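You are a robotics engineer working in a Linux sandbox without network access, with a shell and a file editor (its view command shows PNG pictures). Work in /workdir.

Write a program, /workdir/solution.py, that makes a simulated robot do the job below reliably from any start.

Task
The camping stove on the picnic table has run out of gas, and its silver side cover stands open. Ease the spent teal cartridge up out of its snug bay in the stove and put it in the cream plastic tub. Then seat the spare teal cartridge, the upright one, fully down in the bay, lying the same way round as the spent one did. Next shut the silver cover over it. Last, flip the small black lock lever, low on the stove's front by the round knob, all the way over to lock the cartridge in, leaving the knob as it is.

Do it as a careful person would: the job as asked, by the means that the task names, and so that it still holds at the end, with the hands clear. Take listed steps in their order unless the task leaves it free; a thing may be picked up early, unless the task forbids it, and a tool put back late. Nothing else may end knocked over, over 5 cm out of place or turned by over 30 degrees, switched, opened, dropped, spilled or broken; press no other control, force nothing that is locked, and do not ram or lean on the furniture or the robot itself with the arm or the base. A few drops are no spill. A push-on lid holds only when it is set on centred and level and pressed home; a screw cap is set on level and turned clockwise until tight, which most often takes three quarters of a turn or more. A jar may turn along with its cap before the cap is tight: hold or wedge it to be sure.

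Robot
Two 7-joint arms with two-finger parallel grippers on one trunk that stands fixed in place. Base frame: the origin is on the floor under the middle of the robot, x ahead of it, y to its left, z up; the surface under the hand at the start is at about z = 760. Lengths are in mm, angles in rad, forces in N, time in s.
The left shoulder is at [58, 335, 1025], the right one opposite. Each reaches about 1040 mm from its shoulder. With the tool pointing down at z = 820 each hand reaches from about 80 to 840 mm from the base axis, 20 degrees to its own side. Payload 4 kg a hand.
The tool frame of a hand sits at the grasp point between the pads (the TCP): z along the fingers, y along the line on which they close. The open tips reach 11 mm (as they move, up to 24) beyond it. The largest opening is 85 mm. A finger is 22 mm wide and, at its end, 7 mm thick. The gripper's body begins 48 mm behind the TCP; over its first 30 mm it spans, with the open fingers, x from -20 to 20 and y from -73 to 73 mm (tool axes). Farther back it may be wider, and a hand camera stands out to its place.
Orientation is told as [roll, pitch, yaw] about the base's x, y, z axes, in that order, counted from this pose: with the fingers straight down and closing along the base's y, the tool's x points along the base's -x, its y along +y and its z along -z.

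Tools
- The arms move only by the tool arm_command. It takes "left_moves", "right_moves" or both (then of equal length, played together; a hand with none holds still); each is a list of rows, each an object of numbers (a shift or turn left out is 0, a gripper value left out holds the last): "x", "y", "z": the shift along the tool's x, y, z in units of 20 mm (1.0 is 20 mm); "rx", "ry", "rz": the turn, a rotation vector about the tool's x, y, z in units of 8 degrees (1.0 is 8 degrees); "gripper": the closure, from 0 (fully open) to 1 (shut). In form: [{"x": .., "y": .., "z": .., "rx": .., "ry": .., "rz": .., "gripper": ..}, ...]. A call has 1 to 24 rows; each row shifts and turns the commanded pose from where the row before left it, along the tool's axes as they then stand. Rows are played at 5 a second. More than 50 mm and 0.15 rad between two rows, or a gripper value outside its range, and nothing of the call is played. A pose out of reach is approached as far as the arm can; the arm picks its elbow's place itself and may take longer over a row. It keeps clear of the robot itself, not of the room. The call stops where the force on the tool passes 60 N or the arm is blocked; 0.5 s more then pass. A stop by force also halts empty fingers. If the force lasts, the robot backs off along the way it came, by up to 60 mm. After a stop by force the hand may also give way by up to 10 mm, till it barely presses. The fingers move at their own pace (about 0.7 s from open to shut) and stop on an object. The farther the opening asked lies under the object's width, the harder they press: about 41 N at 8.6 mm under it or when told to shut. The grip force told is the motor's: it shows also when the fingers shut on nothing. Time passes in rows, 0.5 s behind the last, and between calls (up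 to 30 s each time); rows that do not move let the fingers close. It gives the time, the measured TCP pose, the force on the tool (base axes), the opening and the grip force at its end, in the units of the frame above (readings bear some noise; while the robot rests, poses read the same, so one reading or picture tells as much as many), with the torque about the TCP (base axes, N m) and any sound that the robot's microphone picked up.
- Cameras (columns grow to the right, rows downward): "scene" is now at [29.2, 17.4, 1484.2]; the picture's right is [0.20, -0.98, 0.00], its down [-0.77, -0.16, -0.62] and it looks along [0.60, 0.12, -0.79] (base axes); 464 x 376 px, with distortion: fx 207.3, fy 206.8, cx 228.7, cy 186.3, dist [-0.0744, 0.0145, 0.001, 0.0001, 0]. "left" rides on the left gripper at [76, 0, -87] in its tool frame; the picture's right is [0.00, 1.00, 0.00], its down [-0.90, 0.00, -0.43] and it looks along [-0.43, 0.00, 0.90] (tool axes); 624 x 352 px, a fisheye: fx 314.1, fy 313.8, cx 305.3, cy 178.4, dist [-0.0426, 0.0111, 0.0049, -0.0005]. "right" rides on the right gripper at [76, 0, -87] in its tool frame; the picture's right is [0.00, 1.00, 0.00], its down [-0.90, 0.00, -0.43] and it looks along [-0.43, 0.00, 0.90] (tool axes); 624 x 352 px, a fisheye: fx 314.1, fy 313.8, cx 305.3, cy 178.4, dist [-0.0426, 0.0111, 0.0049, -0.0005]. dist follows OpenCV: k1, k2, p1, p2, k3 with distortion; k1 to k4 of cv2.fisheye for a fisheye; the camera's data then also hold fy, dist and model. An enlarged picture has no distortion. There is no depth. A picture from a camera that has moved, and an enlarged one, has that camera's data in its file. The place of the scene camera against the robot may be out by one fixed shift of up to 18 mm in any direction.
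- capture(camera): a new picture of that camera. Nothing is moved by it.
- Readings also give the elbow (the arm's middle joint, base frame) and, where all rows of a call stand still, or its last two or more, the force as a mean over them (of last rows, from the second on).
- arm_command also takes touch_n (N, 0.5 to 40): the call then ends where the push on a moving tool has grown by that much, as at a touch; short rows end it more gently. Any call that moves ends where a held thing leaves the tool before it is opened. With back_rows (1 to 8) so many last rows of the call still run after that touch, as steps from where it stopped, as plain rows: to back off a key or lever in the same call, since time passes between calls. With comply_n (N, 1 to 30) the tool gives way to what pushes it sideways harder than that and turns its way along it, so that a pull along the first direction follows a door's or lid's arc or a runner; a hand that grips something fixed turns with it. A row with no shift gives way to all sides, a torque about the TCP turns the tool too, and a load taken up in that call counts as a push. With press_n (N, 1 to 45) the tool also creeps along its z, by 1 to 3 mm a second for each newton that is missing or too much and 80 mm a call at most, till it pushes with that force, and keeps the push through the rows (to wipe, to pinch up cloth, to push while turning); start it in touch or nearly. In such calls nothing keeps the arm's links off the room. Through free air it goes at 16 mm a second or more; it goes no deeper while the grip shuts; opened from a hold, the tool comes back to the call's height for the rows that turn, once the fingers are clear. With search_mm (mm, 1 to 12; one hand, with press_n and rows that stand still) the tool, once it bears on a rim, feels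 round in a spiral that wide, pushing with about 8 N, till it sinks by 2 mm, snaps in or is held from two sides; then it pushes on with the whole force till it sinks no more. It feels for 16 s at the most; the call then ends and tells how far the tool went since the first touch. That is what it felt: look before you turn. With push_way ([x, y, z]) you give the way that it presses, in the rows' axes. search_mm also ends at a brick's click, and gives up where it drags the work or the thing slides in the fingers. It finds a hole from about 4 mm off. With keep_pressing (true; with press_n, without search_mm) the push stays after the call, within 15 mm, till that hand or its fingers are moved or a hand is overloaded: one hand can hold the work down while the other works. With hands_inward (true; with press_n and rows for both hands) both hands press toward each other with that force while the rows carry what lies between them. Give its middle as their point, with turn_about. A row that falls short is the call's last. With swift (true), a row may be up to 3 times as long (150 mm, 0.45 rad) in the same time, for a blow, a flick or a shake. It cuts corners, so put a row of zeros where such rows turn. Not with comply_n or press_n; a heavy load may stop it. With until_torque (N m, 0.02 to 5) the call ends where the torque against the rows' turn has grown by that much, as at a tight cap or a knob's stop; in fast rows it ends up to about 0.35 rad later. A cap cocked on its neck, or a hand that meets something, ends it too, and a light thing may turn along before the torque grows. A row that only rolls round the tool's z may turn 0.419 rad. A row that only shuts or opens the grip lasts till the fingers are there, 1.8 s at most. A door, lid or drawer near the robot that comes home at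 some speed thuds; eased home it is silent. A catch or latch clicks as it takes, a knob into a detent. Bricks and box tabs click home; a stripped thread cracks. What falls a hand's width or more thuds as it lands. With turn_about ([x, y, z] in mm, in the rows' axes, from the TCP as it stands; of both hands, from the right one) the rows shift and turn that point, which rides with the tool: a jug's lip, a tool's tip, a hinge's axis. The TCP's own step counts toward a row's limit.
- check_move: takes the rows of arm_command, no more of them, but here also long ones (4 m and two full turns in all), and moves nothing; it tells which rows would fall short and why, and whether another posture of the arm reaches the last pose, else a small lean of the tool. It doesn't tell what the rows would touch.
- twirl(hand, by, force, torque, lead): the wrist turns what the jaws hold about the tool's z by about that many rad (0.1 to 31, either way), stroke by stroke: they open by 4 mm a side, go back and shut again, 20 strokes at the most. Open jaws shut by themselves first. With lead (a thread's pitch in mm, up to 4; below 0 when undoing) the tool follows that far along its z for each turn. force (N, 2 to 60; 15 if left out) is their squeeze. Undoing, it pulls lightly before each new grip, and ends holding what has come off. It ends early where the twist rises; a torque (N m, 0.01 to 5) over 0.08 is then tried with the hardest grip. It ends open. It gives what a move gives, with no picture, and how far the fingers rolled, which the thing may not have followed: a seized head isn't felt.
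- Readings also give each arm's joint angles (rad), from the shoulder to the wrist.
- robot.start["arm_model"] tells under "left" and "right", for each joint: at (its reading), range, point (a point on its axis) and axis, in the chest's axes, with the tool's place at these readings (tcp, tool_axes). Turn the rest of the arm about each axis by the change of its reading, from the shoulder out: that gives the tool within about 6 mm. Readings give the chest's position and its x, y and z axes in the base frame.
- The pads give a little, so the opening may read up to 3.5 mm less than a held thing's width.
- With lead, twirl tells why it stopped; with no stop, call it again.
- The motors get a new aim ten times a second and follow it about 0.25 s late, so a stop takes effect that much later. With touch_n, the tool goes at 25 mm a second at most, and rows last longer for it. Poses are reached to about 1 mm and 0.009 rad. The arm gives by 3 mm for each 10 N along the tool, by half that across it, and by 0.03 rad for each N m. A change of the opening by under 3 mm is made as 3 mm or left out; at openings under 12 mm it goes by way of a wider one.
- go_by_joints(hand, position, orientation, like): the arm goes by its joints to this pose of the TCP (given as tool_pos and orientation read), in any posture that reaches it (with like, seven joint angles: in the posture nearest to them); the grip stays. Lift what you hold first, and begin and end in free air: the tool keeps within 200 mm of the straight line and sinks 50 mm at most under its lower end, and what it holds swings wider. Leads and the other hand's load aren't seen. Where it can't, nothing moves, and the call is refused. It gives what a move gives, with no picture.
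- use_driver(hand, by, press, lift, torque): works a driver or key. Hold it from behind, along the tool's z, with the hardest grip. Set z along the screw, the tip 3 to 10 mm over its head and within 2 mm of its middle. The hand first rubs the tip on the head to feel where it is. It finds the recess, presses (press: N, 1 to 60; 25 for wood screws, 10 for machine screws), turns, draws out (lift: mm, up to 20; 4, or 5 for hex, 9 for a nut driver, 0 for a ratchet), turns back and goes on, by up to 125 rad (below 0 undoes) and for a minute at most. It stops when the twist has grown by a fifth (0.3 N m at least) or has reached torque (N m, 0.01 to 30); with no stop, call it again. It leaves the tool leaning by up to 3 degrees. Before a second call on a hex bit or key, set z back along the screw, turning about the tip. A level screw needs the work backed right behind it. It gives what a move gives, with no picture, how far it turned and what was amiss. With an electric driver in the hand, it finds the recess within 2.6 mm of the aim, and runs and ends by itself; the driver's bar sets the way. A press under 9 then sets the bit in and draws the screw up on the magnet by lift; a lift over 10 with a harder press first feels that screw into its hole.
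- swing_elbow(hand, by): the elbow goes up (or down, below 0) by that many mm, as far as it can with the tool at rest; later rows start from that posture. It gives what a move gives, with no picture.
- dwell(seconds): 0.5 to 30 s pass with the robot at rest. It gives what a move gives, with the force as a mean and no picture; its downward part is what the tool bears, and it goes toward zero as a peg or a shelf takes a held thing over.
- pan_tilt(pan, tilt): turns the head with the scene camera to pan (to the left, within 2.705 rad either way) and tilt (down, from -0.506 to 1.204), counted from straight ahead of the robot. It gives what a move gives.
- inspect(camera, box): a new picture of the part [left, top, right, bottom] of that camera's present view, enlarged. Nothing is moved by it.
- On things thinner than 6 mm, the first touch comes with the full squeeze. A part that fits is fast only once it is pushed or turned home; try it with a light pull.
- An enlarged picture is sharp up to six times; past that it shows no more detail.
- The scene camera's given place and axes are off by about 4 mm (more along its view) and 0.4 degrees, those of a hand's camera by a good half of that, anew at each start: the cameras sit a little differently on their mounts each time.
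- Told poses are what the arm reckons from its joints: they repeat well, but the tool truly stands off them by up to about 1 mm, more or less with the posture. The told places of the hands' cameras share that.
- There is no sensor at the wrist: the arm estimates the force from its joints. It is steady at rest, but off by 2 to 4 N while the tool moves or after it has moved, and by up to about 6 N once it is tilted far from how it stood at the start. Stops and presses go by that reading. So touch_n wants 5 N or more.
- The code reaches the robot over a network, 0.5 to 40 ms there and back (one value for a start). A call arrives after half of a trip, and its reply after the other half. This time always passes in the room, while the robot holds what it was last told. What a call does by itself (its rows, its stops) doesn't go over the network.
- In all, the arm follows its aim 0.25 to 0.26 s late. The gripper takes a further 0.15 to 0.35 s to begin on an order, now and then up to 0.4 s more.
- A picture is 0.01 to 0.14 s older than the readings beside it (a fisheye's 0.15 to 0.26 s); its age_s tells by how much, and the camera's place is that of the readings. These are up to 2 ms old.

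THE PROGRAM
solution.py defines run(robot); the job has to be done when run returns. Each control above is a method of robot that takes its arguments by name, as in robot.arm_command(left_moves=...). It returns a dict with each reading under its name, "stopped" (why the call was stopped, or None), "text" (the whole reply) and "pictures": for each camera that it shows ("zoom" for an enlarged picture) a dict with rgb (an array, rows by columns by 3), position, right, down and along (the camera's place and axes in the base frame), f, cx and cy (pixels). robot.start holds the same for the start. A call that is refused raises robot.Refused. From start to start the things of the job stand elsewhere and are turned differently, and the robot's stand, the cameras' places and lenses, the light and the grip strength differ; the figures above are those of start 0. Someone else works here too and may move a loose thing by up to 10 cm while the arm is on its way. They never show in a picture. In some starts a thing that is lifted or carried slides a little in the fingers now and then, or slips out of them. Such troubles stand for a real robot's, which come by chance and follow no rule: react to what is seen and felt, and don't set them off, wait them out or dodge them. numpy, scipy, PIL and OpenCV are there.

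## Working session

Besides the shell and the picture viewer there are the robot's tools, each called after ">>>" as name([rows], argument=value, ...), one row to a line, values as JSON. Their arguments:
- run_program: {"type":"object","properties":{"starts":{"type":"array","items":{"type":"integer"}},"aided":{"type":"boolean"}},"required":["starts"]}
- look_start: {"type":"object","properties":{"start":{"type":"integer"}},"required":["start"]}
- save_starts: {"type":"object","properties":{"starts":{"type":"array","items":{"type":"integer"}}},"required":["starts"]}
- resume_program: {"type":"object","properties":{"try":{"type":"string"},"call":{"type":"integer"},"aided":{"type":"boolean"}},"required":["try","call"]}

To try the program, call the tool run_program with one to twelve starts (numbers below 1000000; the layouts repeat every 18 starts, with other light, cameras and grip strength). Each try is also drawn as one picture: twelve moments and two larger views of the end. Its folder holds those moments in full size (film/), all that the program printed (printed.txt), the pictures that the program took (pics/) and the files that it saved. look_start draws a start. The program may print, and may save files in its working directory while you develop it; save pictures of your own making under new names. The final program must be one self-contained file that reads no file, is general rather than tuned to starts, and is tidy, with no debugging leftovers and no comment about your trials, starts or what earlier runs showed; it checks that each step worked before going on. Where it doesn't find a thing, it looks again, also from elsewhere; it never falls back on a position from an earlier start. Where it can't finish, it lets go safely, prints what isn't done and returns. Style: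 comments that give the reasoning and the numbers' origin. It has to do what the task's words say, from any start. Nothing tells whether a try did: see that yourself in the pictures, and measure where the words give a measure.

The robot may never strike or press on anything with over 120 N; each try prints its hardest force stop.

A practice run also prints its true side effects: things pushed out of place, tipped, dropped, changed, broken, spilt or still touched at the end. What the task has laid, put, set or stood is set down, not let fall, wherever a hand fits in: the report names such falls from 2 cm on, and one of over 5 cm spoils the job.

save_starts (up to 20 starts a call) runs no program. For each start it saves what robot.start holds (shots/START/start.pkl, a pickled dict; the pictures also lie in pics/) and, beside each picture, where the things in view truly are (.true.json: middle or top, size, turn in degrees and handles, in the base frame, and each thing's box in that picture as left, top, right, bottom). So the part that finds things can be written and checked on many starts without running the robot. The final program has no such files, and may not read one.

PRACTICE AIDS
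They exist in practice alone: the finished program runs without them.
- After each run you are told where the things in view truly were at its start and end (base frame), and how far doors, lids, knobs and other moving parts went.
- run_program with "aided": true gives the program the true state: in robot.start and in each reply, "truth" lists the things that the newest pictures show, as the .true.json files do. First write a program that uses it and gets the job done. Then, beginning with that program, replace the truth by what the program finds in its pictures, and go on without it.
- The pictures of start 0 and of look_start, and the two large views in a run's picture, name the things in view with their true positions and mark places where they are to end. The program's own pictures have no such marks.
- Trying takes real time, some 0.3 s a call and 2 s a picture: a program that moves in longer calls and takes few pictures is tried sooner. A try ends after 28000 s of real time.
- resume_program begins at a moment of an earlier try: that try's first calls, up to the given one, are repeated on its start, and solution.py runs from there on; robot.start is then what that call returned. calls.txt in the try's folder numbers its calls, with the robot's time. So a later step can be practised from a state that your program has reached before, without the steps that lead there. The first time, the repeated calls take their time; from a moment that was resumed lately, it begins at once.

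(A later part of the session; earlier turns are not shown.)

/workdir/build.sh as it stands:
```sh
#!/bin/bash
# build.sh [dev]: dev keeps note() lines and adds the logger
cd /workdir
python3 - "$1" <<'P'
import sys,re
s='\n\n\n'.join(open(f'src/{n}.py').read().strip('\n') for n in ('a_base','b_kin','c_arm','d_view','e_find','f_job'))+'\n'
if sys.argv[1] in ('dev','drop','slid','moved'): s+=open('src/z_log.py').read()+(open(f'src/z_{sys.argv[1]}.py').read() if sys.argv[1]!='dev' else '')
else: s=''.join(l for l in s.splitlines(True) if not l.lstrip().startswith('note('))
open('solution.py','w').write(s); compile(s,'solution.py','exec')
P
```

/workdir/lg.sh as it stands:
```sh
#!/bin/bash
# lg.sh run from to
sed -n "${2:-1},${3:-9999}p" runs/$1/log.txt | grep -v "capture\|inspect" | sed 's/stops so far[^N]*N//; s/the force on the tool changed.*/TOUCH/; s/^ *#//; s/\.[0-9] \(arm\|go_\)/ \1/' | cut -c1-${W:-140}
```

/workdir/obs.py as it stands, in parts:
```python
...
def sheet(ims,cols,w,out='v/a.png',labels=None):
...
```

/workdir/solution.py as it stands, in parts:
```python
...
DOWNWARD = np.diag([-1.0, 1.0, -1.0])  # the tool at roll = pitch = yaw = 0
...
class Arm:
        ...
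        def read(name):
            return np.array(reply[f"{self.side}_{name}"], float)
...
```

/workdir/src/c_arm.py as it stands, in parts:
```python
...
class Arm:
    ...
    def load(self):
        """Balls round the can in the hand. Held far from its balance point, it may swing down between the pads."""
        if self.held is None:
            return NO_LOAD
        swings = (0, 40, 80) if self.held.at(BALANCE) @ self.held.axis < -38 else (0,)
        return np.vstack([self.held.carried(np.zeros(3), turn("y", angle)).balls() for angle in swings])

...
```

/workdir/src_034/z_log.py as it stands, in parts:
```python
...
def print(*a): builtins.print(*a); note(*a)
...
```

View /workdir/runs/043_start152/film.png

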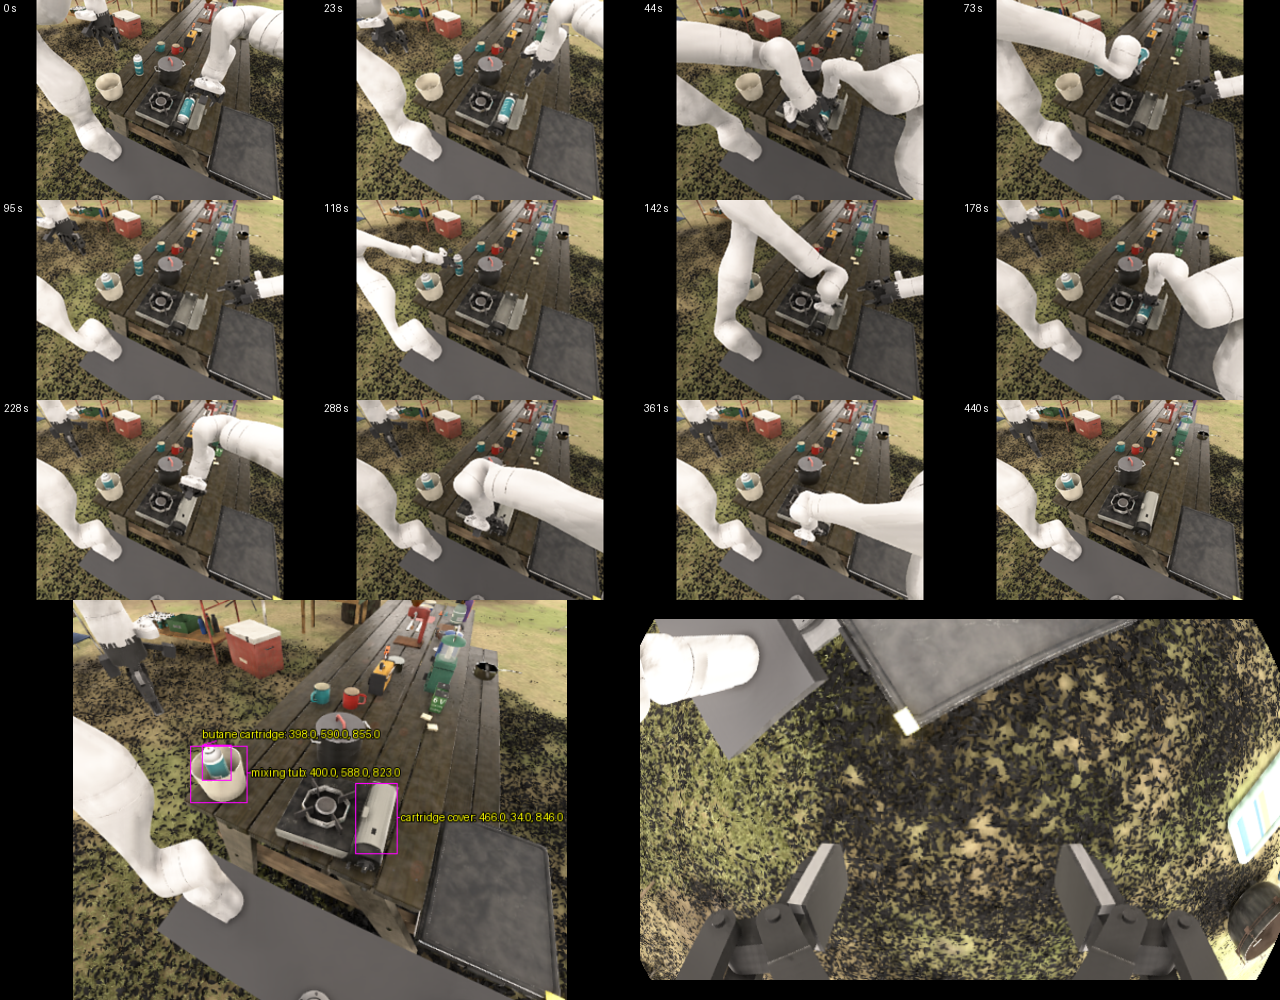

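```bash
cd /workdir; cat obs.py | head -60; sed -n 1,110p src/e_find.py
```

```text
import pickle,glob,re,numpy as np
from PIL import Image, ImageDraw
def load(run):
    return [dict(pickle.load(open(f,'rb')),file=f) for f in sorted(glob.glob(run+'/obs_*.pkl'))]
def start_of(run): return int(re.search(r'start(\d+)',run).group(1))
RUNS=['runs/013_start9']+[f'runs/014_start{s}' for s in (8,13,20,21,22,23)]
def sheet(ims,cols,w,out='v/a.png',labels=None):
    ims=[Image.fromarray(np.ascontiguousarray(i)) for i in ims]
    ims=[i.resize((w,int(i.height*w/i.width)),Image.LANCZOS) for i in ims]
    h=max(i.height for i in ims); W=Image.new('RGB',(w*cols,h*((len(ims)+cols-1)//cols)))
    for k,i in enumerate(ims):
        if labels: ImageDraw.Draw(i).text((3,3),str(labels[k]),fill=(255,255,0))
        W.paste(i,(w*(k%cols),h*(k//cols)))
    W.save(out)
# notes (start 0 coordinates; stove centre 543,76; yaw always -90 in 18 layouts; table z 760)
bay centre (557,-44), floor z776, inner y -82..-6, walls 3.5 thick, top z~818; can centre (554,-49,809) r33, body 463..645, nozzle tip 454 (towards robot)
teal label x 500..627, cream bands 489.7..500 and 627..637.4; front tab x<=449.5,y -64..-24,z835; clamp x~660-672 top 843; back wall x682 top 846; housing x403..440 top~850
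cover hinge (y-88,z818) 115deg open, handle (545,-154,883); lever pivot (403,-5,796) tip (377.3,-4.7,807.9), press down 50deg; knob (y-51,z816) r26
tub 170 dia x125, floor z767; pot at stove+(282,101) lid r91 top 951
arm_command keeps commanded pose between calls (unless stopped). J7 limit +-3.05 (pi = camera toward elbow)
tools: cam.py (load/proj/ray/onplane/tri), mont.py out cols width files..., summ.py, lib0.py
run003: wall top z=816 (touch at TCP 830, gap 78.5). square tip grip (TCP z 835, shut, gap reads 61.9) holds spent can even 40mm off-centre; tilted (corner) grip pivots -> keep square.
tip reach beyond TCP = 11+57.15*(cos(th)-0.7593), sin(th)=0.6508-(85-gap)/114.3
run004: cover = friction hinge; shut fingertips (vertical right hand) on arc r=80 about hinge from 150deg to 45deg then down at hinge+66: touch at TCP z 875.4 = shut. cover has dark window.
 lever: right hand R=rot(y,-15)@R0, shut, tip at pivot+(-21,0): first touch TCP z 834.5, stop 815.5, reply text 'heard: click'; ~5N; stove did not move under 35N
source parts in src/*.py, concatenated by build.sh into solution.py
run006 (start1): grip only 28N; tip grip 45mm off-centre pivoted and was lost -> tip grip only at COM. can weighs ~2.5N. stove is loose. go_by_joints(like) lands exactly in my posture.
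 stop text on loss: 'the held thing left the tool'. DESIGN: right hand = tip grip at COM at bay; hand over to left (deep grip near nozzle) for tub / from spare.
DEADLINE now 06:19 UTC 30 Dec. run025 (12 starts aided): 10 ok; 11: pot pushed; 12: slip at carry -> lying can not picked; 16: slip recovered
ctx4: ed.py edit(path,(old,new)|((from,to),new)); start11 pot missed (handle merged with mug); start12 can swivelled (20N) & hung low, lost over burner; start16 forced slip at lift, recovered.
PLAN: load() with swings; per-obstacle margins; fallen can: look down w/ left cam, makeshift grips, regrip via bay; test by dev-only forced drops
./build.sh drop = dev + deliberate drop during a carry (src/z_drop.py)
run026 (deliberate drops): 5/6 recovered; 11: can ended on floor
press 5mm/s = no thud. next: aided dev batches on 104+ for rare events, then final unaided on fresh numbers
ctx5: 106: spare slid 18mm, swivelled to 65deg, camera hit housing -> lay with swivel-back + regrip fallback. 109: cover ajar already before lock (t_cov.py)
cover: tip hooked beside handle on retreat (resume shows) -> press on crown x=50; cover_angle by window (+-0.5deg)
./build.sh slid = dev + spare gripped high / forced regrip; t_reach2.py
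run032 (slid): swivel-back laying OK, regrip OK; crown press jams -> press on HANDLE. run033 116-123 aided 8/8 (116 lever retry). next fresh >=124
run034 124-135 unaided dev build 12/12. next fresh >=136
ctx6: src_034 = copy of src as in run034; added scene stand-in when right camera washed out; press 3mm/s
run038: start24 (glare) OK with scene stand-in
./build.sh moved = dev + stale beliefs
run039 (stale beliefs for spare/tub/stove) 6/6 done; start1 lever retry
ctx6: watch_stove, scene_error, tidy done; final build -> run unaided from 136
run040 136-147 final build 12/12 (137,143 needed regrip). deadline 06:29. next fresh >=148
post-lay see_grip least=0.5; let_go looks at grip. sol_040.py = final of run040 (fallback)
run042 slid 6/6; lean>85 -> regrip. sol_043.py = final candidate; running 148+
# ---------------------------------------------------------------------------
# The things. Their sizes (mm) are measured from pictures and by touch.
# ---------------------------------------------------------------------------
CAN_RADIUS, CAN_LENGTH = 33.0, 182.0
LABEL = (17.5, 143.6)  # the teal label's ends, from the can's base
BALANCE = 88.0         # its centre of mass, from the base
NOZZLE = 188.0         # the middle of the brass nozzle, from the base

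TUB_RADII, TUB_HEIGHT, TUB_FLOOR = (74.0, 84.0), 125.0, 764.0
POT_RADIUS, POT_LID_Z, POT_TOP = 91.0, 912.0, 952.0

# The stove's frame: the origin is on the floor under the middle of the bay,
# x runs along the bay from the knob to the clamp, y points to the burner.
BAY_FLOOR, WALL_TOP, BAY_HALF_WIDTH = 776.0, 816.5, 38.0
SEATED_Z = BAY_FLOOR + CAN_RADIUS
FRONT_LIP, BACK_LIP = -105.0, 99.0  # the tab and the clamp overhang the bay's ends
MIDDLE_X = (FRONT_LIP + BACK_LIP) / 2  # x of a can that is midway between them
BURNER = np.array([-22.0, 160.3, 0.0])
HINGE = np.array([-12.0, -44.0, 818.0])  # on the cover's axis, level with its handle
HANDLE = np.array([-10.0, 38.0, 852.5])  # on the shut cover's handle
LEVER_END = np.array([-175.0, 38.5, 793.4])  # on the lever's end when it is down at its stop

# The part of the table that the arms can work on, with some to spare.
WORK_LOW, WORK_HIGH = np.array([220.0, -450.0]), np.array([950.0, 800.0])


def within_reach(points):
    return np.all((points[..., :2] > WORK_LOW) & (points[..., :2] < WORK_HIGH), -1)


def grid(low, high, step):
    """Points on the floor, step apart."""
    x, y = np.meshgrid(*(np.arange(a, b + 1, step) for a, b in zip(low[:2], high[:2])))
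    return np.column_stack([x.ravel(), y.ravel(), np.zeros(x.size)])


def bright_ring(outer, inner, z, sides):
    return np.vstack([pieces(polygon(z * UP, outer, sides), 20), pieces(polygon(z * UP, inner, sides)[::-1], 20)])


def bright_top(x0, x1, y0, y1, z, spacing):
    return pieces([(x0, y0, z), (x1, y0, z), (x1, y1, z), (x0, y1, z), (x0, y0, z)], spacing)


# What is bright on the dark stove: the burner's ring and its eight-sided wind shield.
BURNER_EDGES = BURNER + np.vstack([bright_ring(33.3, 26.6, 839, 16), bright_ring(70, 64.2, 846, 8)])
# While it is open: also the tab, the clamp, the bay's left wall and the foot of the cover.
OPEN_EDGES = np.vstack([
    BURNER_EDGES, bright_top(-118, FRONT_LIP, -20, 20, 836, 6), bright_top(BACK_LIP, 117, -8.6, 8.6, 846, 6),
    pieces([(-100, 38, 816), (100, 38, 816)], 16), pieces([(100, 41.6, 816), (-100, 41.6, 816)], 16),
    pieces([(100, -46.7, 817), (-100, -46.7, 817)], 12)])
# When it is shut: the cover's sides and front end, and round the dark window in its crown.
COVER_EDGES = pieces([(90, 41.2, 817), (-112.3, 41.2, 817), (-112.3, -44.6, 817), (90, -44.6, 817)], 8)
SHUT_EDGES = np.vstack([BURNER_EDGES, COVER_EDGES])
WINDOW_EDGES = bright_top(-81.2, -61.7, -7.3, 4.4, 857, 3)[:, ::-1]


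class Stove:
    def __init__(self, x, y, yaw):
        self.pose = np.array([x, y, yaw], float)
        self.origin, self.axes = np.array([x, y, 0.0]), turn("z", yaw)
        self.back, self.left = self.axes[:, 0], self.axes[:, 1]

    def at(self, *point):
        """A point of the stove's frame in the base frame."""
        return self.origin + self.axes @ np.ravel(point)

    def local(self, point):
        return (point - self.origin) @ self.axes

    def outline(self, edges=OPEN_EDGES):
        return self.origin + edges @ self.axes.T

    def seated_can(self):
        """A can that lies in the middle of the bay, its nozzle toward the knob."""
        return Can(self.at(MIDDLE_X + CAN_LENGTH / 2, 0, SEATED_Z), -self.back)

    def obstacles(self):
        """Deck, valve housing with the knob, back wall, open cover and burner."""
        blocks = (([-154, -45, 700], [126, 285, 810]), ([-182, -45, 700], [-105, 45, 851]),
                  ([99, -42, 700], [126, 42, 847]), ([-115, -118, 700], [125, -74, 888]))
        return [Block(low, high, self.origin, self.axes) for low, high in blocks] + [Post(self.at(BURNER), 100, 856)]


class Can:
    """A cartridge: the middle of its base, and its axis toward the nozzle."""

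    def __init__(self, base, axis):
        self.base, self.axis = np.array(base, float), unit(axis)
        self.middle = self.at(CAN_LENGTH / 2)
        self.upright = self.axis[2] > 0.97

    def at(self, height):
        return self.base + height * self.axis

    def moved(self, shift, spin=np.eye(3)):
        """This can, turned about its middle and shifted."""
        return Can(self.middle + shift + spin @ (self.base - self.middle), spin @ self.axis)

    def carried(self, position, axes):
        """This can, given in a tool's frame, in the base frame."""
        return Can(position + axes @ self.base, axes @ self.axis)

    def relative(self, position, axes):
        """This can in a tool's frame."""
        return Can((self.base - position) @ axes, self.axis @ axes)

    def flipped(self):
        """The can that has its label in the same place, but its nozzle at the other end."""
        return Can(self.at(sum(LABEL)), -self.axis)
```

```bash
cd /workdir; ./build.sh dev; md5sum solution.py
```

```text
777f4ab03945ede7982d6e3094abe86d  solution.py
```

>>> run_program(starts=[152], aided=true)

```text
start 152: the program ran to its end; ended at 297 s after 145 calls; force stops 0; side effects: none; picture: runs/044_start152/film.png
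truly, at the start (base frame, mm): butane cartridge middle [454.0, 42.0, 809.0], turned -90.0 degrees; mixing tub middle [400.0, 588.0, 823.0], turned -22.0 degrees; butane cartridge middle [670.0, 513.0, 851.0], turned -70.0 degrees; cartridge bay top [457.0, 47.0, 776.0], turned -90.0 degrees; cartridge cover middle [458.0, -42.0, 847.0], turned to 115.0 degrees (shut 0.0, open 115.0); cartridge lock lever middle [289.0, 86.0, 802.0], turned to 0.0 degrees (shut 0.0, open 50.0); stove knob middle [294.0, 40.0, 816.0], turned to 0.0 degrees (shut 0.0, open 160.0); cartridge clamp middle [572.0, 47.0, 816.0], slid to 0.0 (shut 0.0, open 43.0); butane stove middle [443.0, 167.0, 807.0], turned -90.0 degrees
truly, at the end (base frame, mm): butane cartridge middle [399.0, 590.0, 855.0], turned 169.0 degrees; mixing tub middle [400.0, 588.0, 823.0], turned -22.0 degrees; butane cartridge middle [438.0, 49.0, 809.0], turned 91.0 degrees; cartridge cover middle [460.0, 45.0, 846.0], turned to -0.0 degrees (shut 0.0, open 115.0)
truly, parts that move: cartridge cover turns from 0 (shut) to 115 (open) degrees: 115 at the start, -0 to 115 on the way, -0 at the end; cartridge lock lever turns from 0 (shut) to 50 (open) degrees: 0 at the start, 0 to 50 on the way, 50 at the end; stove knob turns from 0 (shut) to 160 (open) degrees: 0 at the start, 0 to 0 on the way, 0 at the end; cartridge clamp slides from 0 (shut) to 43 (open) mm: 0 at the start, 0 to 43 on the way, 43 at the end
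Setback: the lever has not gone over.
Done.
```

```bash
cd /workdir; n=$(wc -l < runs/044_start152/log.txt); W=170 ./lg.sh 044_start152 $((n-62)) $n
```

```text
located spare [453.61  41.88 809.  ] [-1.  0.  0.]
93 168 arm r 481.2 48.2 1010.5 o 0 0 180 F 1.0 1.6 -0.3 gap 0.0 32
94 171 arm r 452.7 42.0 884.3 o 0 0 180 F -0.4 1.8 2.1 gap 0.0 32
95 176 arm r 453.0 42.0 869.5 o 0 0 180 F 0.4 1.6 2.4 gap 0.0 31
96 181 arm r 453.2 42.9 865.5 o 0 0 180 F -0.6 2.1 3.4 gap 0.0 31  TOUCH
press 15 -1.0 True
97 182 arm r 453.5 40.4 920.0 o 0 0 180 F 0.1 1.2 -0.3 gap 0.0 32
     TRUE car[454, 45, 809] y90 t90
98 184 arm r 454.0 41.2 1000.1 o 0 0 180 F -0.8 1.6 -1.8 gap 0.0 32
99 186 arm r 453.6 41.5 999.5 o 0 0 180 F -0.1 1.4 -0.9 gap 84.7 0
100 187 go_ r 482.4 47.5 1010.3 o 0 0 180 F -1.0 0.8 1.1 gap 84.7 0
stove [-1.77 -0.51 -0.62] 0.82 80
103 190 arm r 482.1 47.5 1010.2 o 0 0 180 F -1.1 0.8 1.1 gap 0.0 32
104 192 arm r 441.2 -98.1 986.8 o 0 0 179 F 0.7 1.7 1.3 gap 0.0 32
105 193 arm r 441.3 -97.7 931.4 o 0 0 179 F 0.9 1.9 1.3 gap 0.0 32
106 196 arm r 441.0 -97.2 886.8 o 0 0 179 F -0.6 1.8 1.4 gap 0.0 33
107 201 arm r 442.6 59.6 898.2 o 0 0 179 F 0.5 0.0 0.5 gap 0.0 32
108 202 arm r 443.0 69.0 888.4 o 0 0 179 F 1.7 0.7 0.9 gap 0.0 33
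109 203 arm r 442.9 67.9 918.2 o 0 0 179 F -1.8 3.2 -1.9 gap 0.0 33
110 204 arm r 444.9 70.4 906.7 o 0 0 179 F 0.2 2.9 1.0 gap 0.0 33
111 209 arm r 444.9 77.6 894.6 o 0 0 179 F 1.4 2.0 2.6 gap 0.0 32
112 214 arm r 444.8 85.0 883.1 o 0 0 179 F -0.2 1.4 1.3 gap 0.0 32
113 220 arm r 445.3 87.4 875.6 o 0 0 179 F -1.8 0.0 10.9 gap 0.0 30
114 222 arm r 445.3 87.3 875.5 o 0 0 179 F -4.1 -2.2 19.0 gap 0.0 30
press 15 -1.5 False
115 223 arm r 445.3 87.5 943.8 o 0 0 179 F -0.6 2.7 0.3 gap 0.0 33
116 232 go_ r 405.3 47.3 1010.3 o 0 0 -1 F 0.2 1.0 2.0 gap 0.0 32
stove [1.15 0.57 0.52] 0.85 141
cover [-0.27] 1.0
119 235 arm r 405.3 47.3 1010.1 o 0 0 -1 F 0.2 1.0 2.0 gap 84.7 0
stove [ 0.12  0.02 -0.01] 0.85 141
122 238 arm r 405.3 47.3 1010.1 o 0 0 -1 F 0.2 0.9 2.0 gap 0.0 24
123 240 go_ r 276.9 89.5 927.2 o -7 -10 1 F 1.6 2.0 1.0 gap 0.0 24
124 242 arm r 278.4 89.3 845.0 o -7 -10 1 F -0.6 1.4 0.7 gap 0.0 24
125 247 arm r 278.4 90.3 830.3 o -7 -10 1 F 2.2 -0.2 2.3 gap 0.0 24
126 252 arm r 277.7 90.7 817.3 o -7 -10 1 F -1.0 0.8 6.8 gap 0.0 24 heard: click
     TRUE car[437, 41, 809] y90 t90
127 257 arm r 277.4 97.7 808.8 o -6 -10 1 F -1.5 8.0 12.1 gap 0.0 24
press 15 -8.5 False
128 259 arm r 278.5 90.8 879.1 o -7 -10 1 F 1.1 4.2 -1.2 gap 0.0 24
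     TRUE car[438, 49, 809] y91 t90 sto[442, 164, 807] y-89 t0
Setback: the lever has not gone over.
129 260 arm r 264.2 99.8 957.1 o -7 -10 1 F 0.5 0.0 -0.3 gap 0.0 24
130 262 arm r 264.1 99.9 956.9 o -7 -10 1 F 0.5 0.0 0.0 gap 85.1 0
131 264 go_ r 406.8 47.7 1010.1 o 0 0 0 F -2.0 -0.5 -0.6 gap 85.1 0
stove [ 1.37 -2.5   1.04] 0.86 141
134 267 arm r 406.5 47.7 1009.8 o 0 0 0 F -2.1 -0.4 -0.6 gap 0.0 23
135 269 go_ r 277.6 83.8 926.9 o -7 -10 2 F 0.6 3.2 1.5 gap 0.0 23
136 271 arm r 278.5 83.5 845.3 o -7 -10 2 F -0.3 0.9 1.3 gap 0.0 23
137 276 arm r 278.7 83.4 830.5 o -7 -10 3 F -1.9 0.4 0.8 gap 0.0 23
138 282 arm r 279.1 84.8 817.6 o -7 -10 3 F -1.6 2.5 3.2 gap 0.0 23
139 285 arm r 277.5 85.9 816.7 o -7 -11 3 F -2.2 3.3 1.9 gap 0.0 24  TOUCH
press 15 -0.6 True
140 287 arm r 280.2 82.6 879.9 o -7 -10 2 F 1.9 1.7 -1.1 gap 0.0 24
141 288 arm r 267.1 92.0 958.4 o -7 -10 2 F -0.6 1.3 0.1 gap 0.0 23
142 290 arm r 267.3 91.9 958.2 o -7 -10 2 F -0.3 1.4 0.0 gap 85.1 0
143 293 go_ r 466.6 -362.8 1212.9 o 9 -16 -61 F 0.5 2.0 0.7 gap 85.1 0
144 297 go_ r 330.0 -620.0 1149.9 o 0 0 -120 F 1.4 1.3 -0.7 gap 85.1 0
Done.
```

```bash
cd /workdir; cat src/b_kin.py | sed -n 1,75p; python3 - <<'P'
import pickle,glob,numpy as np
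for f in sorted(glob.glob('runs/044_start152/obs_*.pkl'))[-4:]:
    o=pickle.load(open(f,'rb')); print(f,o['camera'],o['rd']['right_joint angles'],o['rd']['right_tool_pos'])
    print([ (t['name'],t.get('centre'),t.get('size'),t.get('handles')) for t in o['truth'] if 'lever' in t['name'] or 'knob' in t['name']])
s=pickle.load(open('shots/8/start.pkl','rb'))
print(s['arm_model']['right'])
import json
for t in json.load(open(glob.glob('shots/8/pics/*scene.true.json')[0])):
    if 'lever' in t['name'] or 'knob' in t['name']: print(t)
P
```

```text
# ---------------------------------------------------------------------------
# Postures and clearance. The robot keeps clear of itself but not of the room,
# so every long move is first tried on a model of the arm made of balls.
# ---------------------------------------------------------------------------
# Balls (x, y, z, radius; tool frame) round the hand: the open fingers and the
# body as described, the hand camera, and the wide housing behind it.
HAND_BALLS = np.array([
    [0, 45, 2, 13], [0, -45, 2, 13], [0, 52, -25, 15], [0, -52, -25, 15],
    [0, 52, -60, 22], [0, -52, -60, 22], [0, 0, -66, 22], [0, 0, -112, 40],
    [82, 0, -97, 24], [56, 25, -155, 27], [56, -25, -155, 27],
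    [0, 0, -165, 46], [0, 0, -215, 46], [0, 0, -265, 48], [0, 0, -310, 55]], float)
LINK_RADIUS = 55.0  # upper arm and forearm, with their joint housings


class Chain:
    """One arm's kinematics. All methods work on many postures at once."""

    def __init__(self, start, side):
        model = start["arm_model"][side]
        chest, chest_axes = np.array(start["chest position"]), np.array(start["chest axes"])
        self.read_at = np.array(model["at"])
        self.low, self.high = np.array(model["range"]).T
        self.points = chest + np.array(model["point"] + [model["tcp"]]) @ chest_axes
        self.axes = unit(np.array(model["axis"]) @ chest_axes)
        self.tool = Rotation.from_matrix((np.array(model["tool_axes"]) @ chest_axes).T).as_matrix()
        # With all joints at zero the arm stands straight up, its axes in turn along z and y.
        points, axes, tool = (a[0] for a in self.forward(np.zeros((1, 7))))
        self.signs = np.sign([axes[i, 1 if i % 2 else 2] for i in range(7)])
        self.shoulder = np.append(points[0, :2], points[1, 2])
        self.upper, self.fore, self.hand = np.diff(points[[1, 3, 5, 7], 2])
        self.tool_at_zero = tool

    def forward(self, q):
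        """A point on each joint's axis and the TCP, the joints' axes, the tool's axes."""
        spin = np.tile(np.eye(3), (len(q), 1, 1))
        points, axes = [np.tile(self.points[0], (len(q), 1))], []
        for i in range(7):
            axes.append(spin @ self.axes[i])
            spin = spin @ Rotation.from_rotvec(np.outer(q[:, i] - self.read_at[i], self.axes[i])).as_matrix()
            points.append(points[-1] + spin @ (self.points[i + 1] - self.points[i]))
        return np.stack(points, 1), np.stack(axes, 1), spin @ self.tool

    def solve(self, q, position, axes):
        """The postures nearest to q that reach a pose, and which of them got there."""
        for _ in range(6):
            points, joint_axes, tool = self.forward(q)
            twist = Rotation.from_matrix(axes @ tool.transpose(0, 2, 1)).as_rotvec()
            error = np.hstack([(position - points[:, 7]) / self.hand, twist])
            swing = np.cross(joint_axes, points[:, 7:] - points[:, :7]) / self.hand
            jacobian = np.concatenate([swing, joint_axes], 2)
            square = jacobian.transpose(0, 2, 1) @ jacobian + 1e-3 * np.eye(6)
            q = q + np.clip((jacobian @ np.linalg.solve(square, error[..., None]))[..., 0], -0.3, 0.3)
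        return q, np.linalg.norm(error, axis=1) < 0.005

    def postures(self, position, axes):
        """Rough postures for a pose: the elbow swung to either side, the wrist bent either way."""
        to_wrist = position - self.hand * axes[:, 2] - self.shoulder
        span = np.linalg.norm(to_wrist)
        along = (span ** 2 + self.upper ** 2 - self.fore ** 2) / (2 * span)
        if abs(along) >= self.upper:
            return np.zeros((0, 7))
        line = to_wrist / span
        side = unit(np.cross(UP, line))
        found = []
        for swing in np.radians(np.arange(-75, 76, 15)):
            out = math.cos(swing) * np.cross(line, side) + math.sin(swing) * side
            to_elbow = along * line + math.sqrt(self.upper ** 2 - along ** 2) * out
            for bend in (1, -1):
                frame, q = np.eye(3), []
                for link, way in ((to_elbow, 1), (to_wrist - to_elbow, 1), (axes[:, 2], bend)):
                    x, y, z = frame.T @ link
                    q += [math.atan2(way * y, way * x), way * math.atan2(math.hypot(x, y), z)]
                    frame = frame @ Rotation.from_euler("ZY", q[-2:]).as_matrix()
                roll = frame.T @ axes @ self.tool_at_zero.T
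                found.append(q + [math.atan2(roll[1, 0], roll[0, 0])])
runs/044_start152/obs_102.pkl right [1.037, 0.698, 0.663, 1.065, -0.405, 1.501, -0.468] [482.1, 47.5, 1010.2]
[('stove knob', [294.0, 40.0, 816.0], None, [[286.0, 40.0, 816.0]])]
runs/044_start152/obs_118.pkl right [0.836, 0.51, 0.017, 1.293, -0.01, 1.339, 2.307] [405.3, 47.3, 1010.1]
[('cartridge lock lever', [289.0, 86.0, 802.0], None, [[284.0, 86.0, 805.0]]), ('stove knob', [294.0, 40.0, 816.0], None, [[286.0, 40.0, 816.0]])]
runs/044_start152/obs_121.pkl right [0.836, 0.51, 0.017, 1.293, -0.01, 1.339, 2.307] [405.3, 47.3, 1010.1]
[('cartridge lock lever', [289.0, 86.0, 802.0], None, [[284.0, 86.0, 805.0]]), ('stove knob', [294.0, 40.0, 816.0], None, [[286.0, 40.0, 816.0]])]
runs/044_start152/obs_133.pkl right [0.833, 0.511, 0.01, 1.29, -0.003, 1.337, 2.314] [406.5, 47.7, 1009.8]
[('cartridge lock lever', [290.0, 81.0, 790.0], None, [[285.0, 81.0, 787.0]]), ('stove knob', [296.0, 35.0, 816.0], None, [[288.0, 35.0, 816.0]])]
{'at': [0.77091, 0.28728, 0.01868, 1.28404, -0.00314, 1.56853, 2.3918], 'range': [[-3.05433, 3.05433], [-2.19911, 2.19911], [-3.05433, 3.05433], [0.03491, 2.53073], [-3.05433, 3.05433], [-2.04204, 2.04204], [-3.05433, 3.05433]], 'point': [[60.0, -330.0, -128.4], [63.7, -333.9, 0.0], [110.9, -296.9, 201.8], [149.3, -250.7, 403.5], [297.1, -103.5, 403.4], [374.2, -31.0, 403.3], [374.6, -30.9, 235.8]], 'axis': [[0.0, 0.0, 1.0], [-0.6967, 0.7173, 0.0], [-0.2032, -0.1974, -0.959], [-0.6838, 0.7297, -0.0053], [-0.7297, -0.6838, 0.0005], [-0.6838, 0.7297, -0.0021], [-0.0027, 0.0004, 1.0]], 'slides': [False, False, False, False, False, False, False], 'tcp': [375.0, -31.0, 93.8], 'tool_axes': [[-1.0, -0.0031, -0.0027], [-0.0031, 1.0, -0.0004], [0.0027, -0.0004, -1.0]]}Traceback (most recent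 call last):
  File "<stdin>", line 9, in <module>
TypeError: string indices must be integers, not 'str'
```

```bash
cd /workdir; sed -n 118,132p runs/044_start152/calls.txt; grep -n "#12[0-9]" runs/044_start152/log.txt | cut -c1-90
cat > t_lever.py <<'P'
import sys
base='\n\n\n'.join(open(f'/workdir/src/{n}.py').read() for n in ('a_base','b_kin','c_arm'))
body=open(sys.argv[1]).read()
open('/workdir/solution.py','w').write(base+'\n'+body)
P
cat > x1.py <<'P'
def run(robot):
    np.set_printoptions(precision=2, suppress=True, linewidth=170)
    print(list(robot.start))
    def show(r, tag):
        print(tag, r['right_tool_pos'], np.degrees(r['right_orientation']), 'F', r['right_wrist_force'], 'T', r['right_wrist_torque'], 'q', r['right_joint angles'], 'el', r['right_elbow'], r['stopped'], [l for l in r['text'].split('\n') if 'heard' in l])
    r = robot.start
    show(r, 'start')
    A = Rotation.from_euler('xyz', r['right_orientation']).as_matrix() @ DOWNWARD
    def go(d, n=4):
        v = A.T @ np.array(d, float) / 20 / n
        return robot.arm_command(right_moves=[dict(x=v[0], y=v[1], z=v[2])] * n + [{}] * 2)
    z = 0
    for d in (10, 8, 6, 4, 2, 2, 2, 2, 2, 2, 2):
        z += d
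        show(go([0, 0, -d], 8), f'down {z}')
        if z in (28, 36, 42):
            robot.capture(camera='right')
    show(go([0, 0, 42], 8), 'up')
    show(go([-25, 0, 0], 8), 'back')
    for k in range(4):
        show(go([0, 0, -10], 8), 'free')
P
python3 t_lever.py x1.py
```

```text
118 233.6 s capture
119 235.4 s arm_command
120 236.4 s dwell
121 236.4 s capture
122 238.1 s arm_command
123 240.3 s go_by_joints
124 242.0 s arm_command
125 247.3 s arm_command
126 252.6 s arm_command
127 257.7 s arm_command
128 259.2 s arm_command
129 260.7 s arm_command
130 262.4 s arm_command
131 264.7 s go_by_joints
132 265.7 s dwell
166:  #121 capture right
168:  #122 238.1 arm r 405.3 47.3 1010.1 o 0 0 -1 F 0.2 0.9 2.0 gap 0.0 24
169:  #123 240.3 go_ r 276.9 89.5 927.2 o -7 -10 1 F 1.6 2.0 1.0 gap 0.0 24
170:  #124 242.0 arm r 278.4 89.3 845.0 o -7 -10 1 F -0.6 1.4 0.7 gap 0.0 24
171:  #125 247.3 arm r 278.4 90.3 830.3 o -7 -10 1 F 2.2 -0.2 2.3 gap 0.0 24
172:  #126 252.6 arm r 277.7 90.7 817.3 o -7 -10 1 F -1.0 0.8 6.8 gap 0.0 24 heard: click
174:  #127 257.7 arm r 277.4 97.7 808.8 o -6 -10 1 F -1.5 8.0 12.1 gap 0.0 24
176:  #128 259.2 arm r 278.5 90.8 879.1 o -7 -10 1 F 1.1 4.2 -1.2 gap 0.0 24
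179:  #129 260.7 arm r 264.2 99.8 957.1 o -7 -10 1 F 0.5 0.0 -0.3 gap 0.0 24
```

>>> resume_program(try="044_start152", call=124, aided=true)

```text
start 152: the program ran to its end; ended at 284 s after 20 calls; force stops 0; side effects: none; picture: runs/045_start152/film.png
truly, at the start (base frame, mm): butane cartridge middle [454.0, 42.0, 809.0], turned -90.0 degrees; mixing tub middle [400.0, 588.0, 823.0], turned -22.0 degrees; butane cartridge middle [670.0, 513.0, 851.0], turned -70.0 degrees; cartridge bay top [457.0, 47.0, 776.0], turned -90.0 degrees; cartridge cover middle [458.0, -42.0, 847.0], turned to 115.0 degrees (shut 0.0, open 115.0); cartridge lock lever middle [289.0, 86.0, 802.0], turned to 0.0 degrees (shut 0.0, open 50.0); stove knob middle [294.0, 40.0, 816.0], turned to 0.0 degrees (shut 0.0, open 160.0); cartridge clamp middle [572.0, 47.0, 816.0], slid to 0.0 (shut 0.0, open 43.0); butane stove middle [443.0, 167.0, 807.0], turned -90.0 degrees
truly, at the end (base frame, mm): butane cartridge middle [399.0, 590.0, 855.0], turned 169.0 degrees; mixing tub middle [400.0, 588.0, 823.0], turned -22.0 degrees; butane cartridge middle [437.0, 46.0, 809.0], turned 90.0 degrees; cartridge bay top [457.0, 47.0, 776.0], turned -90.0 degrees; cartridge cover middle [458.0, 48.0, 846.0], turned to -0.0 degrees (shut 0.0, open 115.0); cartridge lock lever middle [289.0, 86.0, 790.0], turned to 50.0 degrees (shut 0.0, open 50.0); stove knob middle [294.0, 40.0, 816.0], turned to 0.0 degrees (shut 0.0, open 160.0); butane stove middle [443.0, 167.0, 807.0], turned -90.0 degrees; cartridge clamp middle [529.0, 47.0, 816.0], slid to 43.0 (shut 0.0, open 43.0)
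truly, parts that move: cartridge cover turns from 0 (shut) to 115 (open) degrees: 115 at the start, -0 to 115 on the way, -0 at the end; cartridge lock lever turns from 0 (shut) to 50 (open) degrees: 0 at the start, 0 to 50 on the way, 50 at the end; stove knob turns from 0 (shut) to 160 (open) degrees: 0 at the start, 0 to 0 on the way, 0 at the end; cartridge clamp slides from 0 (shut) to 43 (open) mm: 0 at the start, 0 to 43 on the way, 43 at the end
.7, 819.9] [ -7.1  -10.37   0.92] F [0.1, 0.6, 5.2] T [-0.23, -0.05, -0.05] q [1.255, 0.689, 0.042, 1.689, 0.253, 0.833, 1.747] el [147.9, -77.1, 1349.0] None []
down 30 [277.9, 89.6, 817.7] [ -7.22 -10.31   0.92] F [-1.1, 0.0, 5.4] T [-0.23, -0.01, -0.02] q [1.255, 0.695, 0.042, 1.689, 0.253, 0.829, 1.747] el [149.1, -75.9, 1348.0] None ['heard: click']
down 32 [277.9, 89.6, 817.4] [ -7.1  -10.43   1.03] F [-2.0, 0.4, 7.6] T [-0.21, -0.02, -0.02] q [1.255, 0.693, 0.042, 1.691, 0.255, 0.826, 1.745] el [149.1, -75.9, 1348.0] None []
down 34 [277.8, 89.6, 817.4] [ -7.1  -10.49   0.92] F [-2.6, -0.8, 11.5] T [-0.24, -0.06, -0.04] q [1.257, 0.693, 0.044, 1.693, 0.257, 0.824, 1.744] el [148.0, -75.9, 1347.9] None []
down 36 [277.8, 89.6, 817.3] [ -7.1  -10.6    0.92] F [-2.9, -1.3, 13.3] T [-0.25, -0.09, -0.05] q [1.257, 0.693, 0.044, 1.693, 0.257, 0.824, 1.742] el [148.0, -75.9, 1347.9] None []
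down 38 [277.8, 89.7, 817.3] [ -7.1  -10.71   0.92] F [-3.5, -2.4, 17.2] T [-0.28, -0.11, -0.07] q [1.258, 0.695, 0.045, 1.693, 0.258, 0.824, 1.738] el [148.0, -75.0, 1347.9] None []
down 40 [277.8, 89.7, 817.2] [ -7.1  -10.6    0.92] F [-5.7, -2.6, 19.6] T [-0.3, -0.13, -0.08] q [1.258, 0.695, 0.044, 1.693, 0.258, 0.822, 1.74] el [148.0, -75.0, 1347.9] None []
down 42 [277.8, 89.7, 817.2] [ -7.1  -10.83   0.86] F [-6.4, -3.7, 23.4] T [-0.33, -0.17, -0.11] q [1.26, 0.695, 0.045, 1.695, 0.26, 0.822, 1.737] el [148.0, -75.0, 1347.9] None []
up [280.4, 88.9, 847.9] [ -7.1  -10.31   0.97] F [-0.3, 1.9, -0.4] T [-0.25, -0.08, -0.01] q [1.236, 0.642, 0.023, 1.665, 0.253, 0.901, 1.765] el [148.0, -93.0, 1361.0] None []
back [254.9, 88.7, 848.2] [ -7.1  -10.31   0.97] F [3.0, 1.6, 1.0] T [-0.2, 0.35, -0.05] q [1.281, 0.628, 0.014, 1.695, 0.257, 0.899, 1.71] el [136.1, -94.9, 1365.0] None []
free [255.1, 89.5, 838.8] [ -7.1  -10.31   0.97] F [0.7, 1.3, 0.7] T [-0.17, 0.04, 0.11] q [1.295, 0.644, 0.037, 1.702, 0.244, 0.873, 1.717] el [134.1, -87.9, 1361.1] None []
free [254.7, 89.8, 828.8] [ -7.1  -10.31   0.97] F [0.0, 1.1, 0.9] T [-0.05, -0.08, -0.02] q [1.295, 0.661, 0.037, 1.709, 0.25, 0.85, 1.709] el [135.9, -82.0, 1357.0] None []
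free [255.0, 90.3, 819.0] [ -7.1  -10.31   0.97] F [0.3, 0.9, 1.0] T [-0.03, 0.09, 0.0] q [1.297, 0.679, 0.037, 1.714, 0.253, 0.827, 1.702] el [137.0, -77.2, 1352.2] None []
free [255.4, 90.8, 808.7] [ -7.1  -10.31   0.97] F [-0.1, 2.2, 3.0] T [-0.18, 0.06, 0.02] q [1.295, 0.698, 0.037, 1.719, 0.258, 0.803, 1.693] el [139.0, -70.9, 1346.9] None []
```

```bash
cd /workdir; head -c 1500 runs/045_start152/printed.txt | cut -c1-200 | tail -5; ls runs/045_start152/pics; python3 - <<'P'
import pickle,numpy as np,glob
from PIL import Image
from obs import sheet
import cam
ims=[]
for f in ('runs/044_start152/obs_121.pkl','runs/044_start152/obs_133.pkl'):
    o=pickle.load(open(f,'rb')); rgb=o['pic']['rgb']
    b=[t for t in o['truth'] if 'lever' in t['name']][0]; print(b)
    l,t,r,bb=b['box']; cx,cy=(l+r)//2,(t+bb)//2
    crop=rgb[max(cy-40,0):cy+40,cx-60:cx+60].astype(float)
    ims.append((255*(crop/255)**0.5).astype(np.uint8))
for f in sorted(glob.glob('runs/045_start152/pics/*right.png'))[-2:]:
    rgb=np.array(Image.open(f).convert('RGB')); crop=rgb[130:290,190:430].astype(float)
    ims.append((255*(crop/255)**0.5).astype(np.uint8))
sheet(ims,2,640,'v/a.png')
P
```

```text
down 10 [278.1, 89.4, 835.9] [ -7.1  -10.31   0.97] F [1.0, 1.5, 0.6] T [-0.28, 0.17, -0.01] q [1.239, 0.663, 0.023, 1.677, 0.258, 0.873, 1.752] el [148.8, -87.0, 1355.8] None []
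down 18 [277.8, 89.9, 826.6] [ -7.1  -10.31   0.97] F [1.4, 1.0, 1.7] T [-0.08, 0.24, -0.02] q [1.241, 0.679, 0.023, 1.682, 0.264, 0.852, 1.744] el [151.0, -82.2, 1352.0] None []
down 24 [278.3, 89.6, 822.0] [ -7.1  -10.31   0.97] F [0.5, 1.6, 2.7] T [-0.2, 0.12, -0.13] q [1.241, 0.686, 0.023, 1.686, 0.265, 0.841, 1.74] el [151.9, -79.9, 1350.1] None []
down 28 [278.2, 89.7, 819.9] [ -7.1  -10.37   0.92] F [0.1, 0.6, 5.2] T [-0.23, -0.05, -0.05] q [1.255, 0.689, 0.042, 1.689, 0.253, 0.833, 1.747] el [147.9, -77.1, 1349.0] None []
down 30 [277.9, 89.6, 817.7] [ -7.22 -10.31   0.92] F [-1.1, 0.0, 5.4] T [-0.23, -0.01, -0.02] q [1.255, 0.695, 0.042, 1.689, 0.253,
159_right.json
159_right.png
165_right.json
165_right.png
169_right.json
169_right.png
{'name': 'cartridge lock lever', 'centre': [289.0, 86.0, 802.0], 'handles': [[284.0, 86.0, 805.0]], 'moves': 'turns', 'axis': [0.0, -1.0, 0.0], 'pivot': [303.0, 86.0, 796.0], 'now': 0.1, 'shut_open': [0.0, 50.0]}Traceback (most recent call last):
  File "<stdin>", line 9, in <module>
KeyError: 'box'
```

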